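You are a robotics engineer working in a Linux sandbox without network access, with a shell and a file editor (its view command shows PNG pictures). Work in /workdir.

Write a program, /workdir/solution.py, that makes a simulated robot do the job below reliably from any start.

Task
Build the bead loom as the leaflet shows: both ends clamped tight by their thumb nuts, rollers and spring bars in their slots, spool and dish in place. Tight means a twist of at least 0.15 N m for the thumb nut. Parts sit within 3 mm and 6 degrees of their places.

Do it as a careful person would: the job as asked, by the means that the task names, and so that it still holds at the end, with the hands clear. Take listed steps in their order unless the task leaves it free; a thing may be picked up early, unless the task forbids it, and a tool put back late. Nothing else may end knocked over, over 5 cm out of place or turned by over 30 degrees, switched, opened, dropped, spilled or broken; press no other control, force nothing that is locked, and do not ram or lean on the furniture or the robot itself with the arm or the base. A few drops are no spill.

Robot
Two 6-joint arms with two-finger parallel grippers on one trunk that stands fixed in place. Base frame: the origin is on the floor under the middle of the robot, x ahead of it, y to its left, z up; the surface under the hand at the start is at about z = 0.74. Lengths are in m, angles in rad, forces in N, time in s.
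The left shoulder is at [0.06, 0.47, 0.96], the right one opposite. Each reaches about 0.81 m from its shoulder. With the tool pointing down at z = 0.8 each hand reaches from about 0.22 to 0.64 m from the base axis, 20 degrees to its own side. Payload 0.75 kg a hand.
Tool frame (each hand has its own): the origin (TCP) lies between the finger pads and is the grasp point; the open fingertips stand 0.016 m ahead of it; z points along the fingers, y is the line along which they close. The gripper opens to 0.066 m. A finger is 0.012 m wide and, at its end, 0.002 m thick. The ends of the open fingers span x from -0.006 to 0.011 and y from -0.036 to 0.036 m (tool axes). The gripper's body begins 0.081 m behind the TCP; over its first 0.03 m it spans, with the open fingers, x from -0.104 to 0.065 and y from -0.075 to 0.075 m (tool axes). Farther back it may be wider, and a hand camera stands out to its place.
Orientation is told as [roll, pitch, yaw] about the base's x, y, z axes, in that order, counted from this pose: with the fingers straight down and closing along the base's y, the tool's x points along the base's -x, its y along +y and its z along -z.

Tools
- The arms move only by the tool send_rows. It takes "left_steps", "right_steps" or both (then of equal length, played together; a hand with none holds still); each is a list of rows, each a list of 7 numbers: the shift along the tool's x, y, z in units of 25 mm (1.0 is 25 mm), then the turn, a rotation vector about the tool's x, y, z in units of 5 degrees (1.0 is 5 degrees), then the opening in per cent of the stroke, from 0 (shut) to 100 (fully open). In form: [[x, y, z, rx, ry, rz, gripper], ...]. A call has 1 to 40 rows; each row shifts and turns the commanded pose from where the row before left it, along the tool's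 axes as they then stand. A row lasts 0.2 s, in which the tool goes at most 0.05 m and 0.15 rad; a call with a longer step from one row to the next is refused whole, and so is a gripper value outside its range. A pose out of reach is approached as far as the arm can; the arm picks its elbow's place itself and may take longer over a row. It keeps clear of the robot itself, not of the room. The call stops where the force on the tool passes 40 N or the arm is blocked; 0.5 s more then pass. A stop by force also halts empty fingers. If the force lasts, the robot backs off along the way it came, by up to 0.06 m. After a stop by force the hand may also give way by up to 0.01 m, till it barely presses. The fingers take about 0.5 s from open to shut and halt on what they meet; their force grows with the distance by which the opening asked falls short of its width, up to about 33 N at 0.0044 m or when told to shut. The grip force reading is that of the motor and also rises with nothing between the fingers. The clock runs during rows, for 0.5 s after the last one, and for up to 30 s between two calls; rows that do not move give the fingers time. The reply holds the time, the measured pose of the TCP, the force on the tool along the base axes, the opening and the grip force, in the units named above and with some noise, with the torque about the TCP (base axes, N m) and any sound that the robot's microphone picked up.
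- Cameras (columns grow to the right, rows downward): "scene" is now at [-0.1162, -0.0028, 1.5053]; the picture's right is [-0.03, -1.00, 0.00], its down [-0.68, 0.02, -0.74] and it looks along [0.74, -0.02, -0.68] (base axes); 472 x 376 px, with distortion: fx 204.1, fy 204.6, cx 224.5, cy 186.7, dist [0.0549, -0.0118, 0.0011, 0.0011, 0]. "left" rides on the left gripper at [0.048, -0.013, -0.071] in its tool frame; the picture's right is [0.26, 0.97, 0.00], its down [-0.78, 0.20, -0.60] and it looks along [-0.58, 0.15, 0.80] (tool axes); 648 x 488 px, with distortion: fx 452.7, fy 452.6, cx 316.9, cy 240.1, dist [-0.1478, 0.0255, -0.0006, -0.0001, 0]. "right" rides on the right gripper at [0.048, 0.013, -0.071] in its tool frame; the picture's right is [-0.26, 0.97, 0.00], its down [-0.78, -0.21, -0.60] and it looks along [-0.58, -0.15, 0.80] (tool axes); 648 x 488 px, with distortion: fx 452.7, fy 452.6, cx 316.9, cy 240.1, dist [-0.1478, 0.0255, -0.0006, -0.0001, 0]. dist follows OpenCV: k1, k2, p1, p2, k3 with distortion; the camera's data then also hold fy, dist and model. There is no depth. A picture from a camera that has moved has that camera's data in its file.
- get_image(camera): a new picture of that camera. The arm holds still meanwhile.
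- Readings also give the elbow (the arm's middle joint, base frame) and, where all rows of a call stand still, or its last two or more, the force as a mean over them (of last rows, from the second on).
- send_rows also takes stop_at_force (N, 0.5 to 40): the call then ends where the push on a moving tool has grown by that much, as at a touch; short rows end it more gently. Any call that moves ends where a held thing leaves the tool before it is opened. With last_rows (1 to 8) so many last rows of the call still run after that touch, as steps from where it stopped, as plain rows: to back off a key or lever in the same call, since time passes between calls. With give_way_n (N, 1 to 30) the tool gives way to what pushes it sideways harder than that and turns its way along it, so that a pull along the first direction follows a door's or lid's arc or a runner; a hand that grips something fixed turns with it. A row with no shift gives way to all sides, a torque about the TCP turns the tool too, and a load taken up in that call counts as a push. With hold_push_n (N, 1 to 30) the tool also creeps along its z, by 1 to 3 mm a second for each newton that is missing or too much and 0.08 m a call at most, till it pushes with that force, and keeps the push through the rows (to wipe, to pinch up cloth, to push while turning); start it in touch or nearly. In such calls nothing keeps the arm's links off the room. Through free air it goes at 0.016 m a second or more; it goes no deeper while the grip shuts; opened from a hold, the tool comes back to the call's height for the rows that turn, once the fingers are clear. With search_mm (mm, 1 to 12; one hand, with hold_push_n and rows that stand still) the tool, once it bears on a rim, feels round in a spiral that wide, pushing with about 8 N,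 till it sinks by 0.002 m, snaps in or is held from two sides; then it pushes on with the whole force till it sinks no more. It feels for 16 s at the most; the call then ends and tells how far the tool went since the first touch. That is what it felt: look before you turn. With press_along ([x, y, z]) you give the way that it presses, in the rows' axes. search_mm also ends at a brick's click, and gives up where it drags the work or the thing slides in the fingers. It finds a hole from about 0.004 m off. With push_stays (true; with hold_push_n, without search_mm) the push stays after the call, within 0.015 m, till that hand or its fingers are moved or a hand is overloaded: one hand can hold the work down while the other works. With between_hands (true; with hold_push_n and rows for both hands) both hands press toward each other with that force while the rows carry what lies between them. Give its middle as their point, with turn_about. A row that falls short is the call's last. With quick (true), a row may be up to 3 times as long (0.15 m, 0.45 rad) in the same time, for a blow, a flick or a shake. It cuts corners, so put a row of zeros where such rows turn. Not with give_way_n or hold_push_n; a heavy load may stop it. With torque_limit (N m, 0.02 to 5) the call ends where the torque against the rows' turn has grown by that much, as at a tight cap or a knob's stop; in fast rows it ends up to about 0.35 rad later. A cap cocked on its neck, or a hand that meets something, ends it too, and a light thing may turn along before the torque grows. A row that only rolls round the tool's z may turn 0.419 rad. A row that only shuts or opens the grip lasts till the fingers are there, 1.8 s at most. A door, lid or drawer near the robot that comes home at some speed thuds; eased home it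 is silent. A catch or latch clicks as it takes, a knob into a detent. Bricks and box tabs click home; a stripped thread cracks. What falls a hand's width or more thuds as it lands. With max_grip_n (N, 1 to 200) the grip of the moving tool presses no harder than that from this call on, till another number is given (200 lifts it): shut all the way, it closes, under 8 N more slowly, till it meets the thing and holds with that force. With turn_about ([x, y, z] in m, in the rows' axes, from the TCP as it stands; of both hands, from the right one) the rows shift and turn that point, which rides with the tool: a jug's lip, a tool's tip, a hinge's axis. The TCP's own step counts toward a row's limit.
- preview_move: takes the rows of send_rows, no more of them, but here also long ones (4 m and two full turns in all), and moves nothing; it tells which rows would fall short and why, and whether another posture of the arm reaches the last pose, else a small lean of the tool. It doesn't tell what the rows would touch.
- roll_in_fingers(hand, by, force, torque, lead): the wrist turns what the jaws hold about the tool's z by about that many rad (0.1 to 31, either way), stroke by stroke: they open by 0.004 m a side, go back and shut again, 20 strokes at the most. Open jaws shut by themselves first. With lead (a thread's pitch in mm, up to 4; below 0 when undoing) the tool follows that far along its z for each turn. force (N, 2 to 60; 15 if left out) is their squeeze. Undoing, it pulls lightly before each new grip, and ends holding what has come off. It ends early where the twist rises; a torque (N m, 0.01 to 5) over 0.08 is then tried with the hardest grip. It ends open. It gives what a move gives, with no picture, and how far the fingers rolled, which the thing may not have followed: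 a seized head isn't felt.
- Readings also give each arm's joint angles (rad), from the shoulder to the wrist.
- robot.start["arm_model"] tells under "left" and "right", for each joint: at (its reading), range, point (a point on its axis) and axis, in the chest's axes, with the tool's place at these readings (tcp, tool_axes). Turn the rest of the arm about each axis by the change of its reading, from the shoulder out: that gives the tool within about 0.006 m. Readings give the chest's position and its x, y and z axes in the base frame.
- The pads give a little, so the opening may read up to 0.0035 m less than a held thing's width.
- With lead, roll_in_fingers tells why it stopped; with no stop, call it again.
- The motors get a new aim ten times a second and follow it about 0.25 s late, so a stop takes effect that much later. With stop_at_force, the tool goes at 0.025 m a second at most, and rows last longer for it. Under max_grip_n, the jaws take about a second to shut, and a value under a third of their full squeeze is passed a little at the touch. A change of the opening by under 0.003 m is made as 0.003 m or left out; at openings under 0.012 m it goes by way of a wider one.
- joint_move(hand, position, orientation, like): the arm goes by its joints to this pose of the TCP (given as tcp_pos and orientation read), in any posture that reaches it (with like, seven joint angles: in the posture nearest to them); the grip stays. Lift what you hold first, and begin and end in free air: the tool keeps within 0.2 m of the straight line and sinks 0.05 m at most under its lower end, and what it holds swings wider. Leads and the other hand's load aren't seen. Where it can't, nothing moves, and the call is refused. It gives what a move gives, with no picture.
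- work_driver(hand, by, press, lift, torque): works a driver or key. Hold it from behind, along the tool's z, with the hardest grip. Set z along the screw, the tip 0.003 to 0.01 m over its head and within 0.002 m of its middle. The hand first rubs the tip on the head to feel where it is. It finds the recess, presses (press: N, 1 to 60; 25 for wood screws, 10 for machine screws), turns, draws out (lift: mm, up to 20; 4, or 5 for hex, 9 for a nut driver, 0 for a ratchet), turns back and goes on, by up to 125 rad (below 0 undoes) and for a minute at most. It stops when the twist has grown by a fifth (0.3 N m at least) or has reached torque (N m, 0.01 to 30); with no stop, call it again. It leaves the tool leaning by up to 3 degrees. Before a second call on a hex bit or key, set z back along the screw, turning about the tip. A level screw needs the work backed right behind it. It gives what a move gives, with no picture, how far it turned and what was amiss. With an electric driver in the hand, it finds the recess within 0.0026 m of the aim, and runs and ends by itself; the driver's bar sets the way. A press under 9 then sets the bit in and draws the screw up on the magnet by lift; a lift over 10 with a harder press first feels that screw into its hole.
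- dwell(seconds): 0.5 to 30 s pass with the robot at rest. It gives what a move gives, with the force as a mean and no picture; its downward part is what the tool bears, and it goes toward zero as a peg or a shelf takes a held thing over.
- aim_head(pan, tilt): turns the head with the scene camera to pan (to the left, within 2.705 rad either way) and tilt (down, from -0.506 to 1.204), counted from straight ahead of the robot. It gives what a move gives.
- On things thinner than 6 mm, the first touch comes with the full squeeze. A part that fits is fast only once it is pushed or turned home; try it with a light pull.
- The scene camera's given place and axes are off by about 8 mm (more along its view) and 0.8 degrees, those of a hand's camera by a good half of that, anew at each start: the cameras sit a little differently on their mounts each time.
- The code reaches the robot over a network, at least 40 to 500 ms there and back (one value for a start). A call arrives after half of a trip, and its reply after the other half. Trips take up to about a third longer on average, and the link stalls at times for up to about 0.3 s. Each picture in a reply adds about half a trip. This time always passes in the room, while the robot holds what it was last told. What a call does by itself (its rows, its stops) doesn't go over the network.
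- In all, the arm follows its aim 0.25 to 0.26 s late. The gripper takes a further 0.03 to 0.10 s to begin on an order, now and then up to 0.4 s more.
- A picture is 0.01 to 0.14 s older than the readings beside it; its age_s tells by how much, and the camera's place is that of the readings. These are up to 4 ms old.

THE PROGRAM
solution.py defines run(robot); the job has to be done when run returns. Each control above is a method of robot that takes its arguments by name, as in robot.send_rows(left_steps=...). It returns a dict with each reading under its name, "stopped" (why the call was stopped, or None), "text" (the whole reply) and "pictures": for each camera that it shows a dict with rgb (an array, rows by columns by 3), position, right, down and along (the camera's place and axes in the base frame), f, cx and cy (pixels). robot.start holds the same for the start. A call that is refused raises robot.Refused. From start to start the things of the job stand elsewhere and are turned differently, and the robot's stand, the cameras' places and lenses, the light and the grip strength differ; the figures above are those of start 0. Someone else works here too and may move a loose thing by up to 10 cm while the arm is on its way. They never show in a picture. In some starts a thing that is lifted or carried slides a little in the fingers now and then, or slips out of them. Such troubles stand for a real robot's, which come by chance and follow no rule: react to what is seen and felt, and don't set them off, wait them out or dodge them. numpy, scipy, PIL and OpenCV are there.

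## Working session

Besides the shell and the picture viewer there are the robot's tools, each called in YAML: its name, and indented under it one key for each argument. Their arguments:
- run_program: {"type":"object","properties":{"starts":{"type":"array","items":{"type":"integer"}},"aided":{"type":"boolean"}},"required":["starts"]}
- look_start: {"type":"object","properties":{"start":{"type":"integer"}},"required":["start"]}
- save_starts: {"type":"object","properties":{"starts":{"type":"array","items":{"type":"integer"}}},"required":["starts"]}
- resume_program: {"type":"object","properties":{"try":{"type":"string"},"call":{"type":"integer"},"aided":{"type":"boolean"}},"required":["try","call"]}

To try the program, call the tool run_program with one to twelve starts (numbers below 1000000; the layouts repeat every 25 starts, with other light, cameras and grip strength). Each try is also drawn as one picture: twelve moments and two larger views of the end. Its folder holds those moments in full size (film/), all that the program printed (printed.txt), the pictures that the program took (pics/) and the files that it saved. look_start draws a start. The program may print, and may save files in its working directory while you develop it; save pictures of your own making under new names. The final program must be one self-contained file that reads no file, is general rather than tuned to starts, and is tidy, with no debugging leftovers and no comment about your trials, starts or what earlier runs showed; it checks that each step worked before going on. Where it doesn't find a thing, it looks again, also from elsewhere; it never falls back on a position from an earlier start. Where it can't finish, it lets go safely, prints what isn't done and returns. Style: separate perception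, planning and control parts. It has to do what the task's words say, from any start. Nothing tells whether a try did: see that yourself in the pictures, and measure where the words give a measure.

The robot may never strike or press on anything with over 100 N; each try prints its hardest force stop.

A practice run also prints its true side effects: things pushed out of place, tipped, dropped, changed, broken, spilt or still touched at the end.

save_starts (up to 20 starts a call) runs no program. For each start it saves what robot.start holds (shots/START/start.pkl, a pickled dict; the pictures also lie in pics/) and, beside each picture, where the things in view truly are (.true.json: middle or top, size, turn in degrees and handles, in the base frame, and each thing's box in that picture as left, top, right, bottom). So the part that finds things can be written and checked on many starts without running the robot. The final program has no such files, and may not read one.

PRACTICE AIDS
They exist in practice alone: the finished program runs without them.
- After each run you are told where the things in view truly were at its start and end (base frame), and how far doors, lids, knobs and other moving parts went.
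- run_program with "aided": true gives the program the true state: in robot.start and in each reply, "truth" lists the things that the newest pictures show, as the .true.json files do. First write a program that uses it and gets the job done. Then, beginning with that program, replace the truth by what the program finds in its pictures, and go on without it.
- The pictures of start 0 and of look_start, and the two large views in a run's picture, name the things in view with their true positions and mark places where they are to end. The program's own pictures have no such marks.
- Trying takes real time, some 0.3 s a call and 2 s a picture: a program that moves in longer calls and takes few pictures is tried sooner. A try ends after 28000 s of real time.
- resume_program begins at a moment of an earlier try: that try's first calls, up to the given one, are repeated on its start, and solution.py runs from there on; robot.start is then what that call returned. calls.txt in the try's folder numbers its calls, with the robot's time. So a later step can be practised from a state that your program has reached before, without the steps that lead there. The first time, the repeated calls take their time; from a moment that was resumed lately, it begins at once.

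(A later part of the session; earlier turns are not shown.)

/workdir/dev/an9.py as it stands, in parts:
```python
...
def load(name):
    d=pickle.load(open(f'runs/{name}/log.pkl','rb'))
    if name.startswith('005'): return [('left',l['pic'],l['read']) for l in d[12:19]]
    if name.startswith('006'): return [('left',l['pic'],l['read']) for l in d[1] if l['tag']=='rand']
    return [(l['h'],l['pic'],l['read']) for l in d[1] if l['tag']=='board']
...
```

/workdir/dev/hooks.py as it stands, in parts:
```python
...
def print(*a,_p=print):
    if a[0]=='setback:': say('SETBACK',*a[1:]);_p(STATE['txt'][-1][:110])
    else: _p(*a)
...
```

run_program:
  starts: [0,6,7,8,10,11,15,17]

```text
start 0: the program ran to its end; ended at 687 s after 318 calls; force stops 5, the hardest at 54 N; side effects: none; picture: runs/019_start0/film.png
truly, at the start (base frame, m): bead loom board middle [0.461, 0.059, 0.763], turned 20.0 degrees; bead loom end middle [0.42, 0.29, 0.771], turned -43.0 degrees; warp roller middle [0.576, 0.346, 0.756], turned -71.0 degrees; spring bar middle [0.588, 0.31, 0.755], turned -71.0 degrees; bead loom end middle [0.45, -0.17, 0.771], turned -40.0 degrees; warp roller middle [0.601, 0.274, 0.756], turned -71.0 degrees; spring bar middle [0.613, 0.239, 0.755], turned -71.0 degrees; bead dish middle [0.614, -0.265, 0.751], turned 75.0 degrees; warp spool middle [0.705, -0.302, 0.757], turned 59.0 degrees; thumb nut middle [0.624, -0.117, 0.747], turned -116.0 degrees; thumb nut middle [0.586, -0.199, 0.747], turned -154.0 degrees
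truly, at the end (base frame, m): bead loom board middle [0.439, 0.09, 0.763], turned 43.0 degrees; bead loom end middle [0.364, 0.02, 0.791], turned -137.0 degrees; warp roller middle [0.576, 0.346, 0.756], turned -71.0 degrees; spring bar middle [0.588, 0.31, 0.755], turned -71.0 degrees; bead loom end middle [0.513, 0.16, 0.792], turned 43.0 degrees; warp roller middle [0.601, 0.274, 0.756], turned -71.0 degrees; spring bar middle [0.613, 0.239, 0.755], turned -71.0 degrees; bead dish middle [0.614, -0.265, 0.751], turned 75.0 degrees; warp spool middle [0.705, -0.302, 0.757], turned 59.0 degrees; thumb nut middle [0.485, 0.134, 0.778], turned -170.0 degrees; thumb nut middle [0.392, 0.046, 0.777], turned -161.0 degrees; roller rest middle [0.595, 0.292, 0.752], turned -71.0 degrees
284 618s SETBACK the left arm was stopped: stopped in row 11 (left hand): the force on the tool passed its lim
290 626s SETBACK the board isn't where it was
297 645s SETBACK the left arm was stopped: stopped in row 27 (left hand): the force on the tool passed its lim
302 655s SETBACK the left arm was stopped: stopped in row 23 (left hand): the force on the tool passed its lim
307 665s SETBACK the left arm was stopped: stopped in row 23 (left hand): the force on the tool passed its lim
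312 676s SETBACK the left arm was stopped: stopped in row 23 (left hand): the force on the tool passed its lim
not done: nut, roller, bar, spool, dish
318 687s finished

start 6: the program ran to its end; ended at 618 s after 344 calls; force stops 0; side effects: none; picture: runs/019_start6/film.png
truly, at the start (base frame, m): bead loom board middle [0.454, 0.058, 0.763], turned -22.0 degrees; bead loom end middle [0.472, 0.302, 0.771], turned -61.0 degrees; warp roller middle [0.637, 0.374, 0.756], turned -104.0 degrees; spring bar middle [0.628, 0.337, 0.755], turned -104.0 degrees; bead loom end middle [0.355, -0.239, 0.771], turned 12.0 degrees; warp roller middle [0.619, 0.3, 0.756], turned -104.0 degrees; spring bar middle [0.61, 0.263, 0.755], turned -104.0 degrees; bead dish middle [0.577, -0.319, 0.751], turned 16.0 degrees; warp spool middle [0.579, -0.111, 0.757], turned 101.0 degrees; thumb nut middle [0.495, -0.179, 0.747], turned 77.0 degrees; thumb nut middle [0.551, -0.202, 0.747], turned -124.0 degrees
truly, at the end (base frame, m): bead loom board middle [0.399, 0.023, 0.763], turned 36.0 degrees; bead loom end middle [0.317, -0.038, 0.791], turned -144.0 degrees; warp roller middle [0.637, 0.374, 0.756], turned -104.0 degrees; spring bar middle [0.628, 0.337, 0.755], turned -104.0 degrees; bead loom end middle [0.482, 0.083, 0.792], turned 36.0 degrees; warp roller middle [0.619, 0.3, 0.756], turned -104.0 degrees; spring bar middle [0.61, 0.263, 0.755], turned -104.0 degrees; bead dish middle [0.577, -0.319, 0.751], turned 16.0 degrees; warp spool middle [0.579, -0.111, 0.757], turned 101.0 degrees; thumb nut middle [0.451, 0.06, 0.783], turned -156.0 degrees; thumb nut middle [0.347, -0.015, 0.777], turned -116.0 degrees; roller rest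 middle [0.624, 0.318, 0.752], turned -104.0 degrees
305 561s SETBACK the board isn't where it was
313 575s SETBACK the end isn't where it was
320 586s SETBACK the end isn't where it was
326 592s SETBACK the board isn't where it was
334 606s SETBACK the end or its place is out of reach
338 610s SETBACK the end or its place is out of reach
not done: end, nut, roller, bar, spool, dish
344 618s finished

start 7: the program ran to its end; ended at 651 s after 293 calls; force stops 0; side effects: none; picture: runs/019_start7/film.png
truly, at the start (base frame, m): bead loom board middle [0.444, 0.067, 0.763], turned -21.0 degrees; bead loom end middle [0.452, 0.323, 0.771], turned -60.0 degrees; warp roller middle [0.61, 0.343, 0.756], turned -90.0 degrees; spring bar middle [0.61, 0.305, 0.755], turned -90.0 degrees; bead loom end middle [0.405, -0.13, 0.771], turned -52.0 degrees; warp roller middle [0.61, 0.267, 0.756], turned -90.0 degrees; spring bar middle [0.61, 0.229, 0.755], turned -90.0 degrees; bead dish middle [0.606, -0.294, 0.751], turned -108.0 degrees; warp spool middle [0.567, -0.179, 0.757], turned 56.0 degrees; thumb nut middle [0.498, -0.163, 0.747], turned 46.0 degrees; thumb nut middle [0.478, -0.315, 0.747], turned 145.0 degrees; roller rest middle [0.61, 0.285, 0.752], turned -90.0 degrees
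truly, at the end (base frame, m): bead loom board middle [0.389, 0.06, 0.763], turned 24.0 degrees; bead loom end middle [0.295, 0.019, 0.791], turned -157.0 degrees; warp roller middle [0.61, 0.343, 0.756], turned -90.0 degrees; spring bar middle [0.61, 0.305, 0.755], turned -90.0 degrees; bead loom end middle [0.482, 0.101, 0.792], turned 24.0 degrees; warp roller middle [0.61, 0.267, 0.756], turned -90.0 degrees; spring bar middle [0.61, 0.229, 0.755], turned -90.0 degrees; bead dish middle [0.606, -0.294, 0.751], turned -108.0 degrees; warp spool middle [0.567, -0.179, 0.757], turned 56.0 degrees; thumb nut middle [0.33, 0.035, 0.777], turned -180.0 degrees; thumb nut middle [0.447, 0.086, 0.779], turned -136.0 degrees
293 650s ^^^^^^^^^^^^^^^^^^^^^^^^^
  File "solution.py", line 49, in turn_vector
    return Rotation.from_matrix(rotation[:3, :3]).as_rotvec()
           ~~~~~~~~~~~~~~~~~~~~^^^^^^^^^^^^^^^^^^
  File "scipy/spatial/transform/_rotation.pyx", line 1143, in scipy.spatial.transform._rotation.Rotation.from_matrix
ValueError: Non-positive determinant (left-handed or null coordinate frame) in rotation matrix 0: [[ 4.17e+18  1.15e+17 -1.42e+17]
 [ 1.15e+17  3.16e+15 -3.90e+15]
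 [-1.42e+17 -3.90e+15  4.83e+15]].

start 8: the program ran to its end; ended at 709 s after 320 calls; force stops 0; side effects: none; picture: runs/019_start8/film.png
truly, at the start (base frame, m): bead loom board middle [0.403, 0.106, 0.763], turned 73.0 degrees; bead loom end middle [0.408, 0.407, 0.771], turned 113.0 degrees; warp roller middle [0.593, 0.328, 0.756], turned -90.0 degrees; spring bar middle [0.593, 0.29, 0.755], turned -90.0 degrees; bead loom end middle [0.464, -0.193, 0.771], turned 3.0 degrees; warp roller middle [0.593, 0.252, 0.756], turned -90.0 degrees; spring bar middle [0.593, 0.214, 0.755], turned -90.0 degrees; bead dish middle [0.697, -0.158, 0.751], turned 153.0 degrees; warp spool middle [0.583, 0.024, 0.757], turned 125.0 degrees; thumb nut middle [0.614, -0.149, 0.747], turned 106.0 degrees; thumb nut middle [0.573, -0.261, 0.747], turned 22.0 degrees; roller rest middle [0.593, 0.27, 0.752], turned -90.0 degrees
truly, at the end (base frame, m): bead loom board middle [0.371, 0.086, 0.763], turned 61.0 degrees; bead loom end middle [0.421, 0.175, 0.792], turned 60.0 degrees; warp roller middle [0.593, 0.328, 0.756], turned -90.0 degrees; spring bar middle [0.593, 0.29, 0.755], turned -90.0 degrees; bead loom end middle [0.321, -0.003, 0.791], turned -120.0 degrees; warp roller middle [0.593, 0.252, 0.756], turned -90.0 degrees; spring bar middle [0.593, 0.214, 0.755], turned -90.0 degrees; bead dish middle [0.697, -0.158, 0.751], turned 153.0 degrees; warp spool middle [0.583, 0.024, 0.757], turned 125.0 degrees; thumb nut middle [0.402, 0.141, 0.778], turned 179.0 degrees; thumb nut middle [0.339, 0.03, 0.777], turned -64.0 degrees; roller rest middle [0.593, 0.27, 0.752], turned -90.0 degrees; loom peg middle [0.469, -0.688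, 0.776], turned -90.0 degrees; loom peg middle [0.513, -0.688, 0.776], turned -90.0 degrees; loom peg middle [0.469, -0.732, 0.776], turned -90.0 degrees
234 493s SETBACK the fingers missed the nut
320 708s ~~~^^^^^^^^^^^^^^^^^^^^^^^^^^^^^^^
  File "solution.py", line 49, in turn_vector
    return Rotation.from_matrix(rotation[:3, :3]).as_rotvec()
           ~~~~~~~~~~~~~~~~~~~~^^^^^^^^^^^^^^^^^^
  File "scipy/spatial/transform/_rotation.pyx", line 1143, in scipy.spatial.transform._rotation.Rotation.from_matrix
ValueError: Non-positive determinant (left-handed or null coordinate frame) in rotation matrix 0: [[1.55e+24 2.50e+24 2.25e+23]
 [2.50e+24 4.04e+24 3.64e+23]
 [2.25e+23 3.64e+23 3.28e+22]].

start 10: the program ran to its end; ended at 752 s after 345 calls; force stops 0; side effects: none; picture: runs/019_start10/film.png
truly, at the start (base frame, m): bead loom board middle [0.47, 0.079, 0.763], turned -168.0 degrees; bead loom end middle [0.489, 0.318, 0.771], turned 176.0 degrees; warp roller middle [0.619, 0.389, 0.756], turned -100.0 degrees; spring bar middle [0.613, 0.352, 0.755], turned -100.0 degrees; bead loom end middle [0.365, -0.283, 0.771], turned -121.0 degrees; warp roller middle [0.606, 0.314, 0.756], turned -100.0 degrees; spring bar middle [0.6, 0.277, 0.755], turned -100.0 degrees; bead dish middle [0.531, -0.222, 0.751], turned 53.0 degrees; warp spool middle [0.634, -0.207, 0.757], turned -23.0 degrees; thumb nut middle [0.502, -0.05, 0.747], turned -62.0 degrees; thumb nut middle [0.495, -0.299, 0.747], turned 55.0 degrees
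truly, at the end (base frame, m): bead loom board middle [0.435, 0.067, 0.763], turned -140.0 degrees; bead loom end middle [0.358, 0.0, 0.791], turned -140.0 degrees; warp roller middle [0.619, 0.389, 0.756], turned -100.0 degrees; spring bar middle [0.613, 0.352, 0.755], turned -100.0 degrees; bead loom end middle [0.513, 0.133, 0.791], turned 40.0 degrees; warp roller middle [0.606, 0.314, 0.756], turned -100.0 degrees; spring bar middle [0.6, 0.277, 0.755], turned -100.0 degrees; bead dish middle [0.531, -0.222, 0.751], turned 53.0 degrees; warp spool middle [0.634, -0.207, 0.757], turned -23.0 degrees; thumb nut middle [0.484, 0.108, 0.777], turned 5.0 degrees; thumb nut middle [0.387, 0.025, 0.777], turned 68.0 degrees; roller rest middle [0.609, 0.332, 0.752], turned -100.0 degrees
118 202s SETBACK the end isn't seen between the fingers
123 212s SETBACK the end isn't seen between the fingers
128 219s SETBACK the end isn't seen between the fingers
133 226s SETBACK the end isn't seen between the fingers
264 525s SETBACK the nut isn't where it was
339 743s SETBACK the left arm was stopped: stopped in row 11 (left hand): the held thing left the tool; the co
not done: nut, roller, bar, spool, dish
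345 752s finished

start 11: the program ran to its end; ended at 682 s after 316 calls; force stops 0; side effects: none; picture: runs/019_start11/film.png
truly, at the start (base frame, m): bead loom board middle [0.437, -0.05, 0.763], turned -166.0 degrees; bead loom end middle [0.346, 0.211, 0.771], turned -125.0 degrees; warp roller middle [0.579, 0.314, 0.756], turned -78.0 degrees; bead loom end middle [0.291, -0.264, 0.771], turned 15.0 degrees; warp roller middle [0.594, 0.24, 0.756], turned -78.0 degrees; spring bar middle [0.602, 0.203, 0.755], turned -78.0 degrees; bead dish middle [0.686, -0.343, 0.751], turned 30.0 degrees; warp spool middle [0.656, -0.216, 0.757], turned -167.0 degrees; thumb nut middle [0.46, -0.233, 0.747], turned 82.0 degrees; thumb nut middle [0.618, -0.348, 0.747], turned 55.0 degrees
truly, at the end (base frame, m): bead loom board middle [0.389, 0.072, 0.763], turned -142.0 degrees; bead loom end middle [0.47, 0.135, 0.791], turned 38.0 degrees; warp roller middle [0.579, 0.314, 0.756], turned -78.0 degrees; spring bar middle [0.587, 0.277, 0.755], turned -78.0 degrees; bead loom end middle [0.308, 0.009, 0.791], turned -143.0 degrees; warp roller middle [0.594, 0.24, 0.756], turned -78.0 degrees; spring bar middle [0.602, 0.203, 0.755], turned -78.0 degrees; bead dish middle [0.686, -0.343, 0.751], turned 30.0 degrees; warp spool middle [0.656, -0.216, 0.757], turned -167.0 degrees; thumb nut middle [0.338, 0.032, 0.777], turned 79.0 degrees; thumb nut middle [0.44, 0.111, 0.777], turned -59.0 degrees; roller rest middle [0.591, 0.258, 0.752], turned -78.0 degrees
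274 616s SETBACK the left arm was stopped: stopped in row 7 (left hand): the arm was blocked (hand on somethin
280 622s SETBACK the end isn't where it was
286 630s SETBACK the board isn't where it was
295 648s SETBACK the end isn't where it was
302 660s SETBACK the board isn't where it was
310 674s SETBACK the board isn't where it was
not done: end, nut, roller, bar, spool, dish
316 682s finished

start 15: the program ran to its end; ended at 708 s after 333 calls; force stops 0; side effects: none; picture: runs/019_start15/film.png
truly, at the start (base frame, m): bead loom board middle [0.35, 0.072, 0.763], turned -105.0 degrees; bead loom end middle [0.522, 0.362, 0.771], turned 27.0 degrees; warp roller middle [0.616, 0.264, 0.756], turned -103.0 degrees; spring bar middle [0.608, 0.227, 0.755], turned -103.0 degrees; bead loom end middle [0.466, -0.277, 0.771], turned -81.0 degrees; warp roller middle [0.599, 0.19, 0.756], turned -103.0 degrees; spring bar middle [0.591, 0.153, 0.755], turned -103.0 degrees; bead dish middle [0.699, -0.227, 0.751], turned -143.0 degrees; warp spool middle [0.537, -0.162, 0.757], turned 25.0 degrees; thumb nut middle [0.482, -0.128, 0.747], turned -81.0 degrees; thumb nut middle [0.561, -0.319, 0.747], turned 39.0 degrees
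truly, at the end (base frame, m): bead loom board middle [0.35, 0.064, 0.763], turned -111.0 degrees; bead loom end middle [0.387, 0.159, 0.791], turned 69.0 degrees; warp roller middle [0.616, 0.264, 0.756], turned -103.0 degrees; spring bar middle [0.608, 0.227, 0.755], turned -103.0 degrees; bead loom end middle [0.314, -0.031, 0.791], turned -111.0 degrees; warp roller middle [0.599, 0.19, 0.756], turned -103.0 degrees; spring bar middle [0.591, 0.153, 0.755], turned -103.0 degrees; bead dish middle [0.699, -0.227, 0.751], turned -143.0 degrees; warp spool middle [0.537, -0.162, 0.757], turned 25.0 degrees; thumb nut middle [0.327, 0.004, 0.777], turned -71.0 degrees; thumb nut middle [0.373, 0.124, 0.777], turned 96.0 degrees; roller rest middle [0.603, 0.208, 0.752], turned -103.0 degrees
251 554s SETBACK the nut isn't in its place
263 579s SETBACK the fingers missed the nut
269 584s SETBACK the nut isn't where it was
307 656s SETBACK the board isn't where it was
319 685s SETBACK the board isn't where it was
327 698s SETBACK the board isn't where it was
not done: end, nut, roller, bar, spool, dish
333 708s finished

start 17: the program ran to its end; ended at 838 s after 372 calls; force stops 1, the hardest at 45 N; side effects: none; picture: runs/019_start17/film.png
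truly, at the start (base frame, m): bead loom board middle [0.48, 0.07, 0.763], turned -2.0 degrees; bead loom end middle [0.32, 0.225, 0.771], turned 39.0 degrees; warp roller middle [0.551, 0.305, 0.756], turned -65.0 degrees; spring bar middle [0.566, 0.271, 0.755], turned -65.0 degrees; bead loom end middle [0.458, -0.12, 0.771], turned 176.0 degrees; warp roller middle [0.582, 0.236, 0.756], turned -65.0 degrees; spring bar middle [0.598, 0.202, 0.755], turned -65.0 degrees; bead dish middle [0.626, -0.334, 0.751], turned -149.0 degrees; warp spool middle [0.502, -0.211, 0.757], turned 1.0 degrees; thumb nut middle [0.566, -0.169, 0.747], turned -97.0 degrees; thumb nut middle [0.452, -0.252, 0.747], turned 134.0 degrees
truly, at the end (base frame, m): bead loom board middle [0.355, 0.129, 0.763], turned -58.0 degrees; bead loom end middle [0.302, 0.216, 0.791], turned 122.0 degrees; warp roller middle [0.551, 0.305, 0.756], turned -65.0 degrees; bead loom end middle [0.409, 0.042, 0.791], turned -59.0 degrees; warp roller middle [0.582, 0.236, 0.756], turned -65.0 degrees; bead dish middle [0.626, -0.334, 0.751], turned -149.0 degrees; warp spool middle [0.502, -0.211, 0.757], turned 1.0 degrees; thumb nut middle [0.389, 0.075, 0.777], turned -86.0 degrees; thumb nut middle [0.321, 0.184, 0.777], turned -26.0 degrees; roller rest middle [0.575, 0.253, 0.752], turned -65.0 degrees
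127 227s SETBACK the end isn't where it was
340 780s SETBACK the left arm was stopped: stopped in row 11 (left hand): the force on the tool passed its lim
346 792s SETBACK the end isn't where it was
352 809s SETBACK the end isn't where it was
358 817s SETBACK the board isn't where it was
366 829s SETBACK the board isn't where it was
not done: end, nut, roller, bar, spool, dish
372 838s finished
```

```bash
cd /workdir; python - <<'EOF'
import pickle,numpy as np,glob
for s in [0,6,7,8,10,11,15,17]:
    L=pickle.load(open(f'runs/019_start{s}/log.pkl','rb'))[0]
    out=[]
    for e in L:
        if e['tag']=='fit':
            R=e['guess'][:3,:3];d=np.abs(R@R.T-np.eye(3)).max()
            if d>1e-4: out.append('%d:%.0e'%(e['no'],d))
    print(s,out[:8])
EOF
grep -E "ratchet|TIGHTEN|fit [0-9]+ nut|SETBACK" runs/019_start0/log.txt | cut -c1-140 | head -70
```

```text
0 ['219:1e-04', '231:1e-04', '242:4e-04', '242:1e-03', '245:1e-03', '250:3e-03', '257:9e-03', '265:3e-02']
6 ['244:2e-04', '249:7e-04', '252:2e-03', '257:7e-03', '257:7e-03', '269:7e-03', '269:7e-03', '281:2e-02']
7 ['225:2e-04', '233:7e-04', '233:2e-03', '246:2e-03', '257:7e-03', '257:2e-02', '260:2e-02', '265:6e-02']
8 ['225:3e-04', '250:3e-04', '261:8e-04', '261:2e-03', '264:2e-03', '273:7e-03', '280:2e-02', '287:7e-02']
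10 ['262:1e-04', '281:1e-04', '295:3e-04', '295:1e-03', '297:1e-03', '303:3e-03', '310:9e-03', '318:3e-02']
11 ['223:3e-04', '226:3e-04', '235:8e-04', '242:2e-03', '250:7e-03', '258:2e-02', '268:6e-02', '273:2e-01']
15 ['205:1e-04', '215:4e-04', '225:1e-03', '234:3e-03', '238:1e-02', '243:3e-02', '243:9e-02', '245:9e-02']
17 ['291:2e-04', '291:2e-04', '294:2e-04', '299:7e-04', '306:2e-03', '314:6e-03', '322:2e-02', '332:6e-02']
20 36s   fit 20 nut  m0.98 e0.98 p0.64 s1.00 [ 0.4  -0.68 -0.53  0.16  0.13 -0.  ]
43 86s   fit 43 nut  m0.69 e0.82 p0.49 s1.00 [ 0.05 -0.14 -0.25  0.06 -0.08  0.  ]
150 246s   fit 150 nut  m0.80 e0.80 p0.72 s1.00 [-0.95 -0.76 -1.66 -0.03  0.52  0.01]
158 260s   fit 158 nut held m0.74 e0.74 p0.79 s0.97 [ 1.27  0.17 -0.24  0.04  1.17 -0.  ]
161 262s   fit 161 nut held m0.72 e0.72 p0.84 s0.97 [ 0.01 -0.05 -0.03  0.19 -0.02 -0.04]
170 272s   fit 170 nut  m0.61 e0.61 p0.81 s1.00 [ 0.44  0.37  3.45  0.32 -3.44 -0.02]
170 272s TIGHTEN nut[377.4  22.1 769.1]
180 286s   fit 180 nut held m0.75 e0.75 p0.74 s1.00 [-0.08 -0.68  1.56  0.19  0.15 -0.  ]
181 289s   ratchet (1, 0.0327, 28) twist 0.0 w24.8 24.5 [374.68  21.44 795.22]
182 297s   ratchet (3, 0.0327, 24) twist 0.07 w25.1 19.4 [375.65  21.21 793.1 ]
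183 304s   ratchet (3, 0.0327, 24) twist 0.04 w25.1 19.2 [375.47  20.81 792.81]
184 312s   ratchet (3, 0.0327, 24) twist 0.09 w25.1 20.2 [374.27  20.7  791.41]
185 320s   ratchet (3, 0.0327, 24) twist 0.07 w25.1 19.5 [373.71  20.64 792.75]
187 321s   fit 187 nut held m0.75 e0.75 p0.80 s1.00 [-1.   -0.69  1.16  0.56 -0.52  0.  ]
188 324s   ratchet (1, 0.0327, 28) twist 0.04 w25.1 26.1 [373.59  20.12 791.82]
189 332s   ratchet (3, 0.0327, 24) twist 0.07 w25.1 20.2 [373.82  20.33 792.16]
190 339s   ratchet (3, 0.0327, 24) twist 0.03 w25.1 20.6 [373.39  20.21 790.53]
191 347s   ratchet (3, 0.0327, 24) twist 0.05 w24.8 21.4 [373.38  19.69 789.81]
192 355s   ratchet (3, 0.0327, 24) twist 0.0 w25.1 19.3 [373.29  20.9  789.36]
194 356s   fit 194 nut held m0.73 e0.73 p0.77 s1.00 [-2.33 -0.27 -0.17  0.65 -0.37  0.  ]
196 361s   ratchet (1, 0.0327, 28) twist 0.07 w24.8 25.0 [371.41  21.2  787.79]
197 368s   ratchet (3, 0.0327, 24) twist 0.09 w25.1 19.3 [370.73  20.3  788.77]
198 376s   ratchet (3, 0.0327, 24) twist 0.0 w25.1 19.7 [370.35  19.41 789.47]
199 384s   ratchet (3, 0.0327, 24) twist 0.04 w25.1 19.5 [370.97  19.72 790.77]
200 392s   ratchet (3, 0.0327, 24) twist 0.04 w25.1 19.5 [370.87  19.14 791.96]
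202 393s   fit 202 nut held m0.82 e0.82 p0.83 s1.00 [-1.83 -1.6  -1.9   0.65 -0.51 -0.  ]
205 398s   ratchet (1, 0.0327, 28) twist 0.0 w25.1 26.4 [368.52  18.14 791.67]
206 406s   ratchet (3, 0.0327, 24) twist 0.07 w25.1 20.2 [368.42  18.93 791.48]
207 414s   ratchet (3, 0.0327, 24) twist 0.02 w25.1 19.5 [369.54  17.65 793.55]
208 422s   ratchet (3, 0.0327, 24) twist 0.14 w24.8 18.4 [366.81  16.84 792.11]
209 430s   ratchet (3, 0.0327, 24) twist 0.12 w24.8 20.0 [366.73  15.74 792.69]
211 432s   fit 211 nut held m0.72 e0.72 p0.87 s1.00 [-0.91 -2.33 -2.96  0.95 -0.15 -0.  ]
215 438s   ratchet (1, 0.0327, 28) twist 0.27 w24.8 27.0 [366.5   16.48 789.17]
219 442s   fit 219 nut  m0.65 e0.93 p0.38 s1.00 [-0.13 -0.2  -1.77  1.32 -0.69 -0.  ]
222 450s   fit 222 nut  m0.80 e0.80 p0.80 s1.00 [-7.91 -0.97 -0.82 -0.4   0.22 -0.  ]
231 465s   fit 231 nut held m0.75 e0.75 p0.84 s0.97 [ 3.58  0.26  1.23  0.08  0.8  -0.07]
234 469s   fit 234 nut held m0.68 e0.68 p0.84 s0.97 [-0.7  -0.18  1.32  0.09 -0.48 -0.08]
242 478s   fit 242 nut  m0.86 e0.86 p0.80 s1.00 [ 0.25  1.67  2.65 -1.41  0.61 -0.01]
242 478s TIGHTEN nut[467.  101.5 770.3]
250 490s   fit 250 nut held m0.58 e0.58 p0.85 s1.00 [-1.08  0.89  2.54 -0.4  -0.02 -0.  ]
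251 494s   ratchet (1, 0.0327, 28) twist 0.01 w24.8 26.2 [468.38 103.71 789.16]
252 502s   ratchet (3, 0.0327, 24) twist 0.07 w24.8 19.4 [467.65 103.25 789.43]
253 508s   ratchet (3, 0.0327, 24) twist 0.08 w24.8 19.7 [467.71 103.74 790.69]
254 516s   ratchet (3, 0.0327, 24) twist 0.09 w24.8 19.8 [467.41 103.13 790.06]
255 524s   ratchet (3, 0.0327, 24) twist 0.07 w24.8 19.8 [468.5  103.93 791.36]
257 525s   fit 257 nut held m0.65 e0.65 p0.85 s1.00 [ 0.57  1.5   1.79 -1.01  0.27 -0.01]
259 529s   ratchet (1, 0.0327, 28) twist 0.07 w24.8 26.0 [467.2  105.64 789.35]
260 537s   ratchet (3, 0.0327, 24) twist 0.01 w24.8 19.5 [468.59 106.12 790.33]
261 544s   ratchet (3, 0.0327, 24) twist 0.08 w24.8 22.0 [467.2  107.13 788.59]
262 552s   ratchet (3, 0.0327, 24) twist 0.07 w24.8 21.7 [469.14 106.41 790.38]
263 560s   ratchet (3, 0.0327, 24) twist 0.08 w24.8 19.7 [468.96 106.11 790.49]
265 561s   fit 265 nut held m0.70 e0.70 p0.88 s1.00 [ 2.09  2.57 -0.13 -0.49  0.67 -0.01]
267 566s   ratchet (1, 0.0327, 28) twist 0.04 w24.8 25.7 [471.28 107.86 789.06]
268 573s   ratchet (3, 0.0327, 24) twist 0.08 w24.8 20.1 [467.17 107.63 786.62]
269 580s   ratchet (3, 0.0327, 24) twist 0.03 w24.8 21.3 [466.68 107.26 786.55]
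270 587s   ratchet (3, 0.0327, 24) twist 0.05 w24.8 19.9 [466.44 106.94 786.49]
271 594s   ratchet (3, 0.0327, 24) twist 0.07 w25.1 20.4 [466.49 106.94 786.42]
273 594s   fit 273 nut held m0.65 e0.65 p0.87 s1.00 [-1.42  1.1  -0.24 -0.74  0.77 -0.04]
277 601s   ratchet (1, 0.0327, 28) twist 0.0 w25.1 25.3 [468.37 107.78 785.91]
278 610s   ratchet (3, 0.0327, 24) twist 0.16 w0.0 25.6 [447.93  96.14 776.05]
280 611s   fit 280 nut held m0.79 e0.79 p0.74 s0.67 [-4.04 15.26  3.49 -1.76  0.22  0.  ]
284 618s SETBACK the left arm was stopped: stopped in row 11 (left hand): the force on the tool passed its limit at 40 N (the readings are f
288 623s TIGHTEN nut[463.5 122.5 770. ]
290 626s SETBACK the board isn't where it was
296 634s TIGHTEN nut[456.8 129.6 755.1]
297 645s SETBACK the left arm was stopped: stopped in row 27 (left hand): the force on the tool passed its limit at 46 N (the readings are f
301 649s TIGHTEN nut[456.8 129.6 755.1]
302 655s SETBACK the left arm was stopped: stopped in row 23 (left hand): the force on the tool passed its limit at 40 N (the readings are f
306 659s TIGHTEN nut[456.8 129.6 755.1]
307 665s SETBACK the left arm was stopped: stopped in row 23 (left hand): the force on the tool passed its limit at 54 N (the readings are f
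```

```bash
cd /workdir; for s in 6 7 8 10 11 15 17; do echo "== $s"; grep -E "ratchet|TIGHTEN|SETBACK" runs/019_start$s/log.txt | awk '/TIGHTEN/{printf "\n%s T: ",$1} /ratchet/{gsub(/\)/,"",$6); printf "%s%s/%s/%d ",($6==24?"":"*"),$8,substr($9,2),$10} /SETBACK/{printf " [%s %s %s %s %s]",$1,$4,$5,$6,$7}' | head -3; echo; done
```

```text
== 6

204 T: *0.04/25.0/24 0.03/25.0/23 0.03/24.8/24 0.01/25.0/23 0.03/25.0/23 *-0.01/25.0/24 0.07/25.0/24 0.07/25.0/23 0.06/25.0/24 0.09/25.0/24 *0.04/25.0/24 0.06/25.0/24 0.06/25.0/23 0.05/25.0/24 0.05/25.0/24 *0.07/25.0/24 0.03/25.0/25 0.04/25.0/23 0.19/24.8/23 *0.11/24.8/23 0.15/24.8/24 0.21/24.4/23 *0.17/24.4/24 *0.21/24.8/23  [305 the board isn't where] [313 the end isn't where] [320 the end isn't where]
324 T:  [326 the board isn't where] [334 the end or its] [338 the end or its]
== 7

186 T: *0.02/25.1/22 0.03/25.1/23 0.04/25.1/23 0.03/25.1/23 0.08/25.1/23 *0.0/25.1/23 0.04/25.1/23 0.02/25.1/22 0.12/25.1/22 0.02/24.7/22 *0.08/25.1/22 0.06/25.1/22 0.01/25.1/23 0.11/25.1/23 0.11/25.1/22 *0.09/25.1/23 0.07/25.1/22 0.07/25.1/22 0.02/23.6/22 *0.23/25.1/23 
257 T: *0.01/23.6/22 *0.07/25.1/22 0.04/25.1/23 0.0/24.7/23 0.0/24.7/23 0.03/24.7/23 *0.06/25.1/22 0.02/25.1/23 -0.01/24.7/23 0.03/25.1/22 0.0/25.1/23 *0.08/0.0/15 *-0.02/0.0/18 *0.02/0.0/18 
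== 8

145 T: *0.01/24.8/23 0.03/24.8/23 0.08/24.8/24 0.04/24.8/24 -0.01/24.8/24 *0.06/24.8/23 0.04/24.8/23 -0.01/24.8/24 0.05/24.8/24 0.03/24.8/24 *0.02/24.8/24 0.01/25.2/24 0.0/25.2/23 0.0/25.2/23 0.06/25.2/23 *0.02/25.2/24 0.02/25.2/24 0.03/25.2/24 0.07/24.8/23 0.1/24.8/23 *0.13/24.8/24 0.13/24.8/23 0.18/24.8/23 *0.49/25.2/23  [234 the fingers missed the]
261 T: *0.06/24.8/24 0.06/24.8/23 0.01/24.5/24 0.06/24.8/24 0.0/24.8/24 *0.1/24.8/24 0.06/24.8/23 0.09/24.8/24 0.07/24.8/23 0.0/24.8/23 *0.03/24.8/24 0.0/24.8/23 -0.01/24.8/23 -0.05/24.8/23 0.06/24.8/24 *0.07/0.0/19 *0.03/0.0/18 *0.18/0.0/19 *0.08/33.0/0 0.03/0.0/19 *0.02/0.0/18 
== 10
 [118 the end isn't seen] [123 the end isn't seen] [128 the end isn't seen] [133 the end isn't seen]
214 T: *0.07/25.0/25 0.03/25.1/19 0.03/25.1/20 0.08/25.1/20 0.04/25.1/22 *0.0/25.0/26 0.04/25.1/19 0.0/25.1/19 0.0/25.1/19 0.07/25.1/18 *0.01/25.0/25 0.09/25.1/19 -0.01/24.9/19 0.04/24.9/19 0.05/24.9/19 *0.09/24.8/25 0.03/24.9/19 0.06/24.9/20 0.2/25.0/19 *0.25/24.8/25  [264 the nut isn't where]
295 T: *0.06/24.8/25 0.05/24.9/20 0.03/24.9/19 0.01/25.0/19 0.0/24.8/19 *0.07/24.9/25 0.04/25.0/19 0.0/24.9/19 0.04/24.9/19 0.08/25.0/19 *0.06/24.8/26 0.06/24.9/19 -0.01/24.9/21 0.03/24.9/19 0.04/24.8/19 *0.03/24.8/26 0.09/25.0/19 0.04/24.9/21 0.12/24.5/18 0.14/25.1/20  [339 the left arm was]
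== 11

154 T: *0.06/24.8/25 0.06/25.2/19 0.04/24.5/21 0.03/25.2/19 0.06/25.2/19 *0.03/24.8/25 0.09/25.2/19 0.07/25.2/19 0.1/25.2/19 0.06/25.2/20 *0.07/25.2/25 0.06/25.2/19 0.08/25.2/19 0.08/25.2/19 0.07/24.8/22 *0.05/24.8/25 0.08/25.2/19 0.01/25.2/19 0.18/25.2/20 *0.27/25.2/25 
223 T: *0.02/24.8/25 0.06/24.8/19 0.01/24.8/20 0.05/24.8/19 0.07/24.8/19 *0.07/24.8/25 0.03/24.5/19 0.04/24.8/19 0.01/24.8/19 0.0/24.8/20 *0.06/24.8/25 0.06/24.8/19 0.08/24.8/19 0.01/24.8/19 0.04/24.8/19 *0.07/24.8/26 0.04/25.2/20 0.05/25.2/19 0.03/25.2/21 0.14/25.2/19 *0.18/25.2/25  [274 the left arm was] [280 the end isn't where]

== 15

123 T: *0.03/24.8/26 0.04/25.1/19 0.07/25.0/19 0.09/25.0/19 0.11/25.0/19 *0.08/24.8/25 0.05/25.0/19 0.01/25.1/19 0.01/25.1/19 0.03/25.1/19 *0.06/25.0/25 -0.01/25.1/20 0.04/25.1/19 0.02/24.8/19 0.04/25.0/19 *0.02/24.8/26 0.06/25.0/19 0.04/25.0/19 0.22/25.1/19 *0.22/25.0/25 
188 T: *0.03/25.0/25 0.06/25.1/19 0.06/25.1/19 0.1/25.1/19 0.04/25.1/19 *0.06/25.0/25 0.12/25.0/20 0.08/25.1/19 0.04/24.8/19 0.06/25.0/19 *0.08/24.8/25 0.09/25.0/21 0.12/25.0/20 0.1/25.0/19 0.09/25.0/22 *0.03/24.8/25 0.05/25.0/22 0.0/25.0/19 0.21/25.0/19 *0.2/24.8/24 *0.28/24.8/25  [251 the nut isn't in] [263 the fingers missed the] [269 the nut isn't where]

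== 17
 [127 the end isn't where]
206 T: *0.06/24.8/25 0.07/25.1/21 0.03/25.1/19 0.13/25.1/19 0.06/25.1/19 *0.1/25.1/25 -0.02/25.1/19 0.04/25.1/18 0.03/25.1/19 0.08/25.1/19 *0.09/25.1/24 -0.01/25.1/19 0.04/25.1/19 0.13/25.1/21 0.07/25.1/21 *0.09/25.1/25 0.04/25.1/19 0.06/24.8/21 0.16/24.8/18 *0.22/24.8/25 
291 T: *-0.02/25.1/25 0.0/25.1/19 0.02/25.1/19 0.0/25.1/19 -0.01/25.1/22 *0.08/24.8/25 -0.06/25.1/21 -0.01/25.1/19 0.0/25.1/19 0.01/25.1/21 *0.09/24.8/25 0.0/25.1/21 0.03/25.1/19 0.03/25.1/19 0.06/25.1/18 *0.09/24.8/25 0.01/24.8/20 0.02/25.1/19 0.0/24.8/21 0.18/25.1/19 *0.26/23.1/20  [340 the left arm was] [346 the end isn't where] [352 the end isn't where]
```

```bash
cd /workdir; awk '$1>=105 && $1<=140' runs/019_start10/log.txt | cut -c1-170 | grep -v CHECKP | head -60; echo; awk '$1>=118 && $1<=135' runs/019_start17/log.txt | cut -c1-170 | head -40
```

```text
105 178s   go l [315.34 -11.88 920.4 ] err [-3.1   0.95 -1.71  0.6   0.23 -0.2 ] F [-6.6, 12.6, -1.4] w66.0
106 178s   fit 106 loom0  m0.72 e0.72 p0.86 s0.92 [-0.36 -0.17 -0.15 -0.2  -0.02  0.03]
106 178s   fit 106 end  m0.71 e0.71 p0.94 s0.99 [-0.48  0.05  0.61 -0.07  0.13  0.52]
106 178s CARRY_OUT right end[ 367.3 -287.6  740. ]->end[280. 120. 740.] cost 5.0 lean -12
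106 178s TAKE right end[ 367.3 -287.6  740. ] 
107 184s   go l [ 322.49  380.33 1004.76] err [ 2.49  0.33  4.76 -0.16 -0.69 -0.22] F [5.8, -2.0, 2.3] w66.0
108 186s   go r [ 334.69 -334.71  869.47] err [-0.55 -0.1   1.81  0.03 -0.05  0.2 ] F [1.5, -0.5, 3.0] w66.0
109 186s   fit 109 end  m0.73 e0.73 p0.94 s0.91 [ 0.14  0.1  -0.49  0.05 -0.1  -0.06]
110 187s   go r [ 355.23 -307.4   841.  ] err [ 0.28  0.4  -0.53  0.24  0.26 -0.31] F [-5.2, -2.6, 2.1] w66.0
111 189s   go r [ 356.67 -304.67  825.13] err [-0.13  0.12  0.22 -0.06 -0.21  0.42] F [1.5, 0.1, 2.8] w66.0
112 190s   go r [ 359.92 -296.67  784.41] err [-1.22  1.05 -1.46 -0.01  0.2   0.32] F [-4.4, -1.8, 4.0] w66.0
113 191s   go r [ 361.21 -296.6   780.31] err [-0.48  0.24 -0.66 -0.1   0.14  0.13] F [-5.6, -2.3, 3.3] w66.0
114 193s   grip 0.0 -> 57.1 33.1 [ 361.82 -296.69  780.12]
114 193s LIFT right end[ 367.4 -287.5  739.5]
115 194s   go r [ 362.44 -298.5   807.95] err [ 0.62 -1.8  -2.16 -0.19  0.04 -0.72] F [-0.2, 0.9, -7.3] w57.1
115 194s BRING right end[280. 120. 740.]
116 200s   go r [271.5  112.7  820.77] err [-3.11  2.03  2.15  0.1   0.24  0.28] F [-3.8, -8.6, 0.8] w56.9
117 202s   go r [273.86 115.79 814.19] err [-0.75  5.12 13.57  1.61 -0.46  0.3 ] F [3.0, 8.5, 12.4] w57.0
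118 202s   fit 118 end held m0.07 e0.07 p0.60 s0.74 [ 1.71 -0.25  0.94  0.07 -1.16  0.08]
118 202s   fit 118 end held m0.11 e0.11 p0.69 s0.80 [12.63  1.61 -0.78 -5.49 22.24 -2.86]
118 202s SETBACK the end isn't seen between the fingers
118 202s RECOVER
119 205s   go r [276.22 113.08 866.31] err [ 2.35 -2.71 -3.69 -0.48  0.17 -0.55] F [-0.3, 2.5, -5.2] w56.9
120 206s joint_move {'hand': 'right'} stopped: None 
120 206s BRING right end[ 460. -150.  740.]
121 211s   go r [ 451.78 -159.14  815.8 ] err [ 1.11 -3.75 -2.81 -0.28  0.46 -0.38] F [-3.8, -2.5, 2.2] w57.0
122 212s   go r [ 457.56 -153.83  812.63] err [ 6.88  1.56 12.02  0.78 -1.3  -0.09] F [-5.0, -4.8, 17.8] w57.3
123 212s   fit 123 end held m0.07 e0.07 p0.59 s0.76 [ 1.13 -0.36  1.43 -1.28 -0.32 -0.05]
123 212s   fit 123 end held m0.13 e0.13 p0.66 s0.89 [ 1.63 -0.09  9.5  -2.59 25.69 -2.46]
123 212s SETBACK the end isn't seen between the fingers
123 212s RECOVER
124 216s   go r [ 456.62 -152.52  870.34] err [-0.93  1.3   0.34 -0.28  0.    0.08] F [-0.3, 1.2, -5.6] w56.9
125 216s joint_move {'hand': 'right'} stopped: None 
125 216s BRING right end[ 460. -150.  740.]
126 218s   go r [ 450.08 -155.68  813.91] err [-0.6  -0.3  -4.71 -0.18  0.31 -0.37] F [0.4, 0.5, 4.7] w57.0
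127 219s   go r [ 454.66 -152.63  811.62] err [ 3.99  2.76 11.    0.79 -0.98 -0.28] F [-1.9, -1.1, 18.3] w57.1
128 219s   fit 128 end held m0.07 e0.07 p0.62 s0.77 [ 1.42 -0.42  1.54 -1.78  1.46  0.01]
128 219s   fit 128 end held m0.13 e0.13 p0.65 s0.87 [ 3.11  0.36  6.68 -3.16 25.05 -3.03]
128 219s SETBACK the end isn't seen between the fingers
128 219s RECOVER
129 222s   go r [ 455.92 -153.73  869.93] err [ 1.25 -1.1  -0.07 -0.15 -0.11 -0.24] F [0.3, -0.5, -6.5] w56.9
130 223s joint_move {'hand': 'right'} stopped: None 
130 223s BRING right end[ 460. -150.  740.]
131 225s   go r [ 450.09 -155.61  812.  ] err [-0.58 -0.23 -6.62 -0.53  0.65  0.28] F [1.6, 0.9, 5.2] w57.0
132 226s   go r [ 454.75 -151.53  811.  ] err [ 4.08  3.85 10.39  0.83 -0.93  0.36] F [-1.8, -2.9, 20.4] w57.0
133 226s   fit 133 end held m0.08 e0.08 p0.60 s0.76 [ 1.78 -0.37 -0.13 -0.88  0.23 -0.06]
133 226s   fit 133 end held m0.14 e0.14 p0.74 s0.79 [ 3.37 -5.1  11.9  -4.   20.95 -2.9 ]
133 226s SETBACK the end isn't seen between the fingers
133 226s RECOVER
134 229s   go r [ 454.61 -149.35  871.1 ] err [-0.14  2.19  1.1  -0.06 -0.06  0.23] F [0.6, 0.5, -5.9] w56.9
135 230s joint_move {'hand': 'right'} stopped: None 
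135 230s BRING right end[ 460. -150.  740.]
136 232s   go r [ 448.37 -161.33  811.76] err [-2.3  -5.95 -6.85 -0.44  0.97 -0.23] F [1.4, 0.3, 4.8] w57.0
137 233s   go r [ 457.96 -152.31  810.74] err [ 7.29  3.07 10.13  0.76 -1.26 -0.43] F [-7.6, -7.5, 23.5] w57.0
138 233s   fit 138 end held m0.06 e0.06 p0.56 s0.78 [-1.95 -0.3  -0.56 -0.18 -1.23 -0.23]
138 233s   fit 138 end held m0.73 e0.73 p0.93 s0.63 [ 9.21 -0.55 29.09  0.1   1.74  0.32]
138 233s INSERT right end[ 460. -150.  740.] 
139 235s   go r [ 448.98 -155.25  820.32] err [-2.16 -0.67 -3.4  -0.15  0.25  0.44] F [8.3, 6.0, -5.1] w57.0
140 236s   go r [ 448.2  -156.26  821.53] err [-2.94 -1.68 -2.18 -0.19  0.33 -0.25] F [2.3, 2.6, -5.8] w57.0

119 208s   grip 66.0 -> 66.0 0.2 [293.28 246.5  800.27]
120 210s   go l [293.53 246.64 868.93] err [ 0.26  0.41  0.23 -0.1  -0.2   0.36] F [0.1, 0.8, -5.9] w66.0
121 211s   go l [275.4  195.4  970.79] err [-1.67  0.27 -2.11 -0.25  0.11 -0.02] F [0.5, 0.4, -4.4] w66.0
122 211s   fit 122 loom1  m0.91 e0.93 p0.78 s0.46 [ 5.92  2.02 -0.28 -0.13  0.07  3.01]
122 211s CONFIRM left end[298.4 238.1 759.6]
123 213s   go l [256.07 259.7  931.63] err [-0.37 -3.52  3.98 -0.32 -0.35 -0.01] F [4.1, -5.1, 0.1] w66.0
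124 213s   fit 124 loom1  m0.81 e0.81 p0.86 s0.93 [-0.16 -0.3  -0.31 -0.17  0.08 -0.12]
124 213s   fit 124 end  m0.78 e0.78 p0.87 s0.91 [-0.17  0.04  0.31  0.06 -0.15 -0.65]
124 213s CHECKPOINT
124 213s CARRY_OUT right end[ 442.1 -114.5  740. ]->end[280. -30. 740.] cost 4.1 lean 0
124 213s TAKE right end[ 442.1 -114.5  740. ] 
125 224s   go l [ 319.33  381.46 1001.64] err [-0.67  1.46  1.64  0.31  0.1   0.21] F [0.7, -1.1, -4.7] w66.0
126 227s   go r [ 408.97 -113.19  885.76] err [-0.99 -0.75 -1.03 -0.09  0.01  0.32] F [-7.3, -7.2, 1.0] w66.0
127 227s   fit 127 end  m0.22 e0.22 p0.86 s0.98 [ 2.78  0.34  0.37  0.02  0.23 -1.1 ]
127 227s   fit 127 end  m0.33 e0.33 p0.88 s0.92 [-7.15 -0.25  1.39  0.43 -0.41 -4.52]
127 227s SETBACK the end isn't where it was
127 227s RECOVER
129 230s   grip 66.0 -> 66.0 0.0 [ 409.57 -112.6   885.95]
130 231s   go r [ 409.46 -112.71  885.94] err [-0.11 -0.1  -0.01 -0.12  0.01  0.  ] F [3.0, 5.0, 0.1] w66.0
131 232s joint_move {'hand': 'right'} stopped: None 
131 232s CHECKPOINT
131 232s SEARCH 
132 234s   go r [ 353.23 -103.18  981.56] err [ 0.39  1.21 -0.89  0.28  0.07  0.11] F [1.7, 0.9, -3.9] w66.0
133 234s   fit 133 end  m0.93 e0.93 p0.90 s1.00 [  9.27  -0.06  -0.01  -0.23   0.01 175.5 ]
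133 234s   fit 133 end  m0.34 e0.34 p0.84 s1.00 [ 0.07  0.93 -0.01  0.18 -0.01 -0.08]
133 234s CHECKPOINT
133 234s CARRY_OUT right end[ 458.5 -117.6  740. ]->end[265. -45. 740.] cost 4.1 lean 0
133 234s TAKE right end[ 458.5 -117.6  740. ] 
134 245s   go r [ 427.01 -116.38  885.98] err [ 0.62 -1.47 -0.78 -0.31 -0.19  0.14] F [-7.3, -8.1, -0.1] w66.0
135 245s   fit 135 end  m0.84 e0.84 p0.93 s0.89 [-0.57  0.24 -0.21 -0.04 -0.1   0.03]
```

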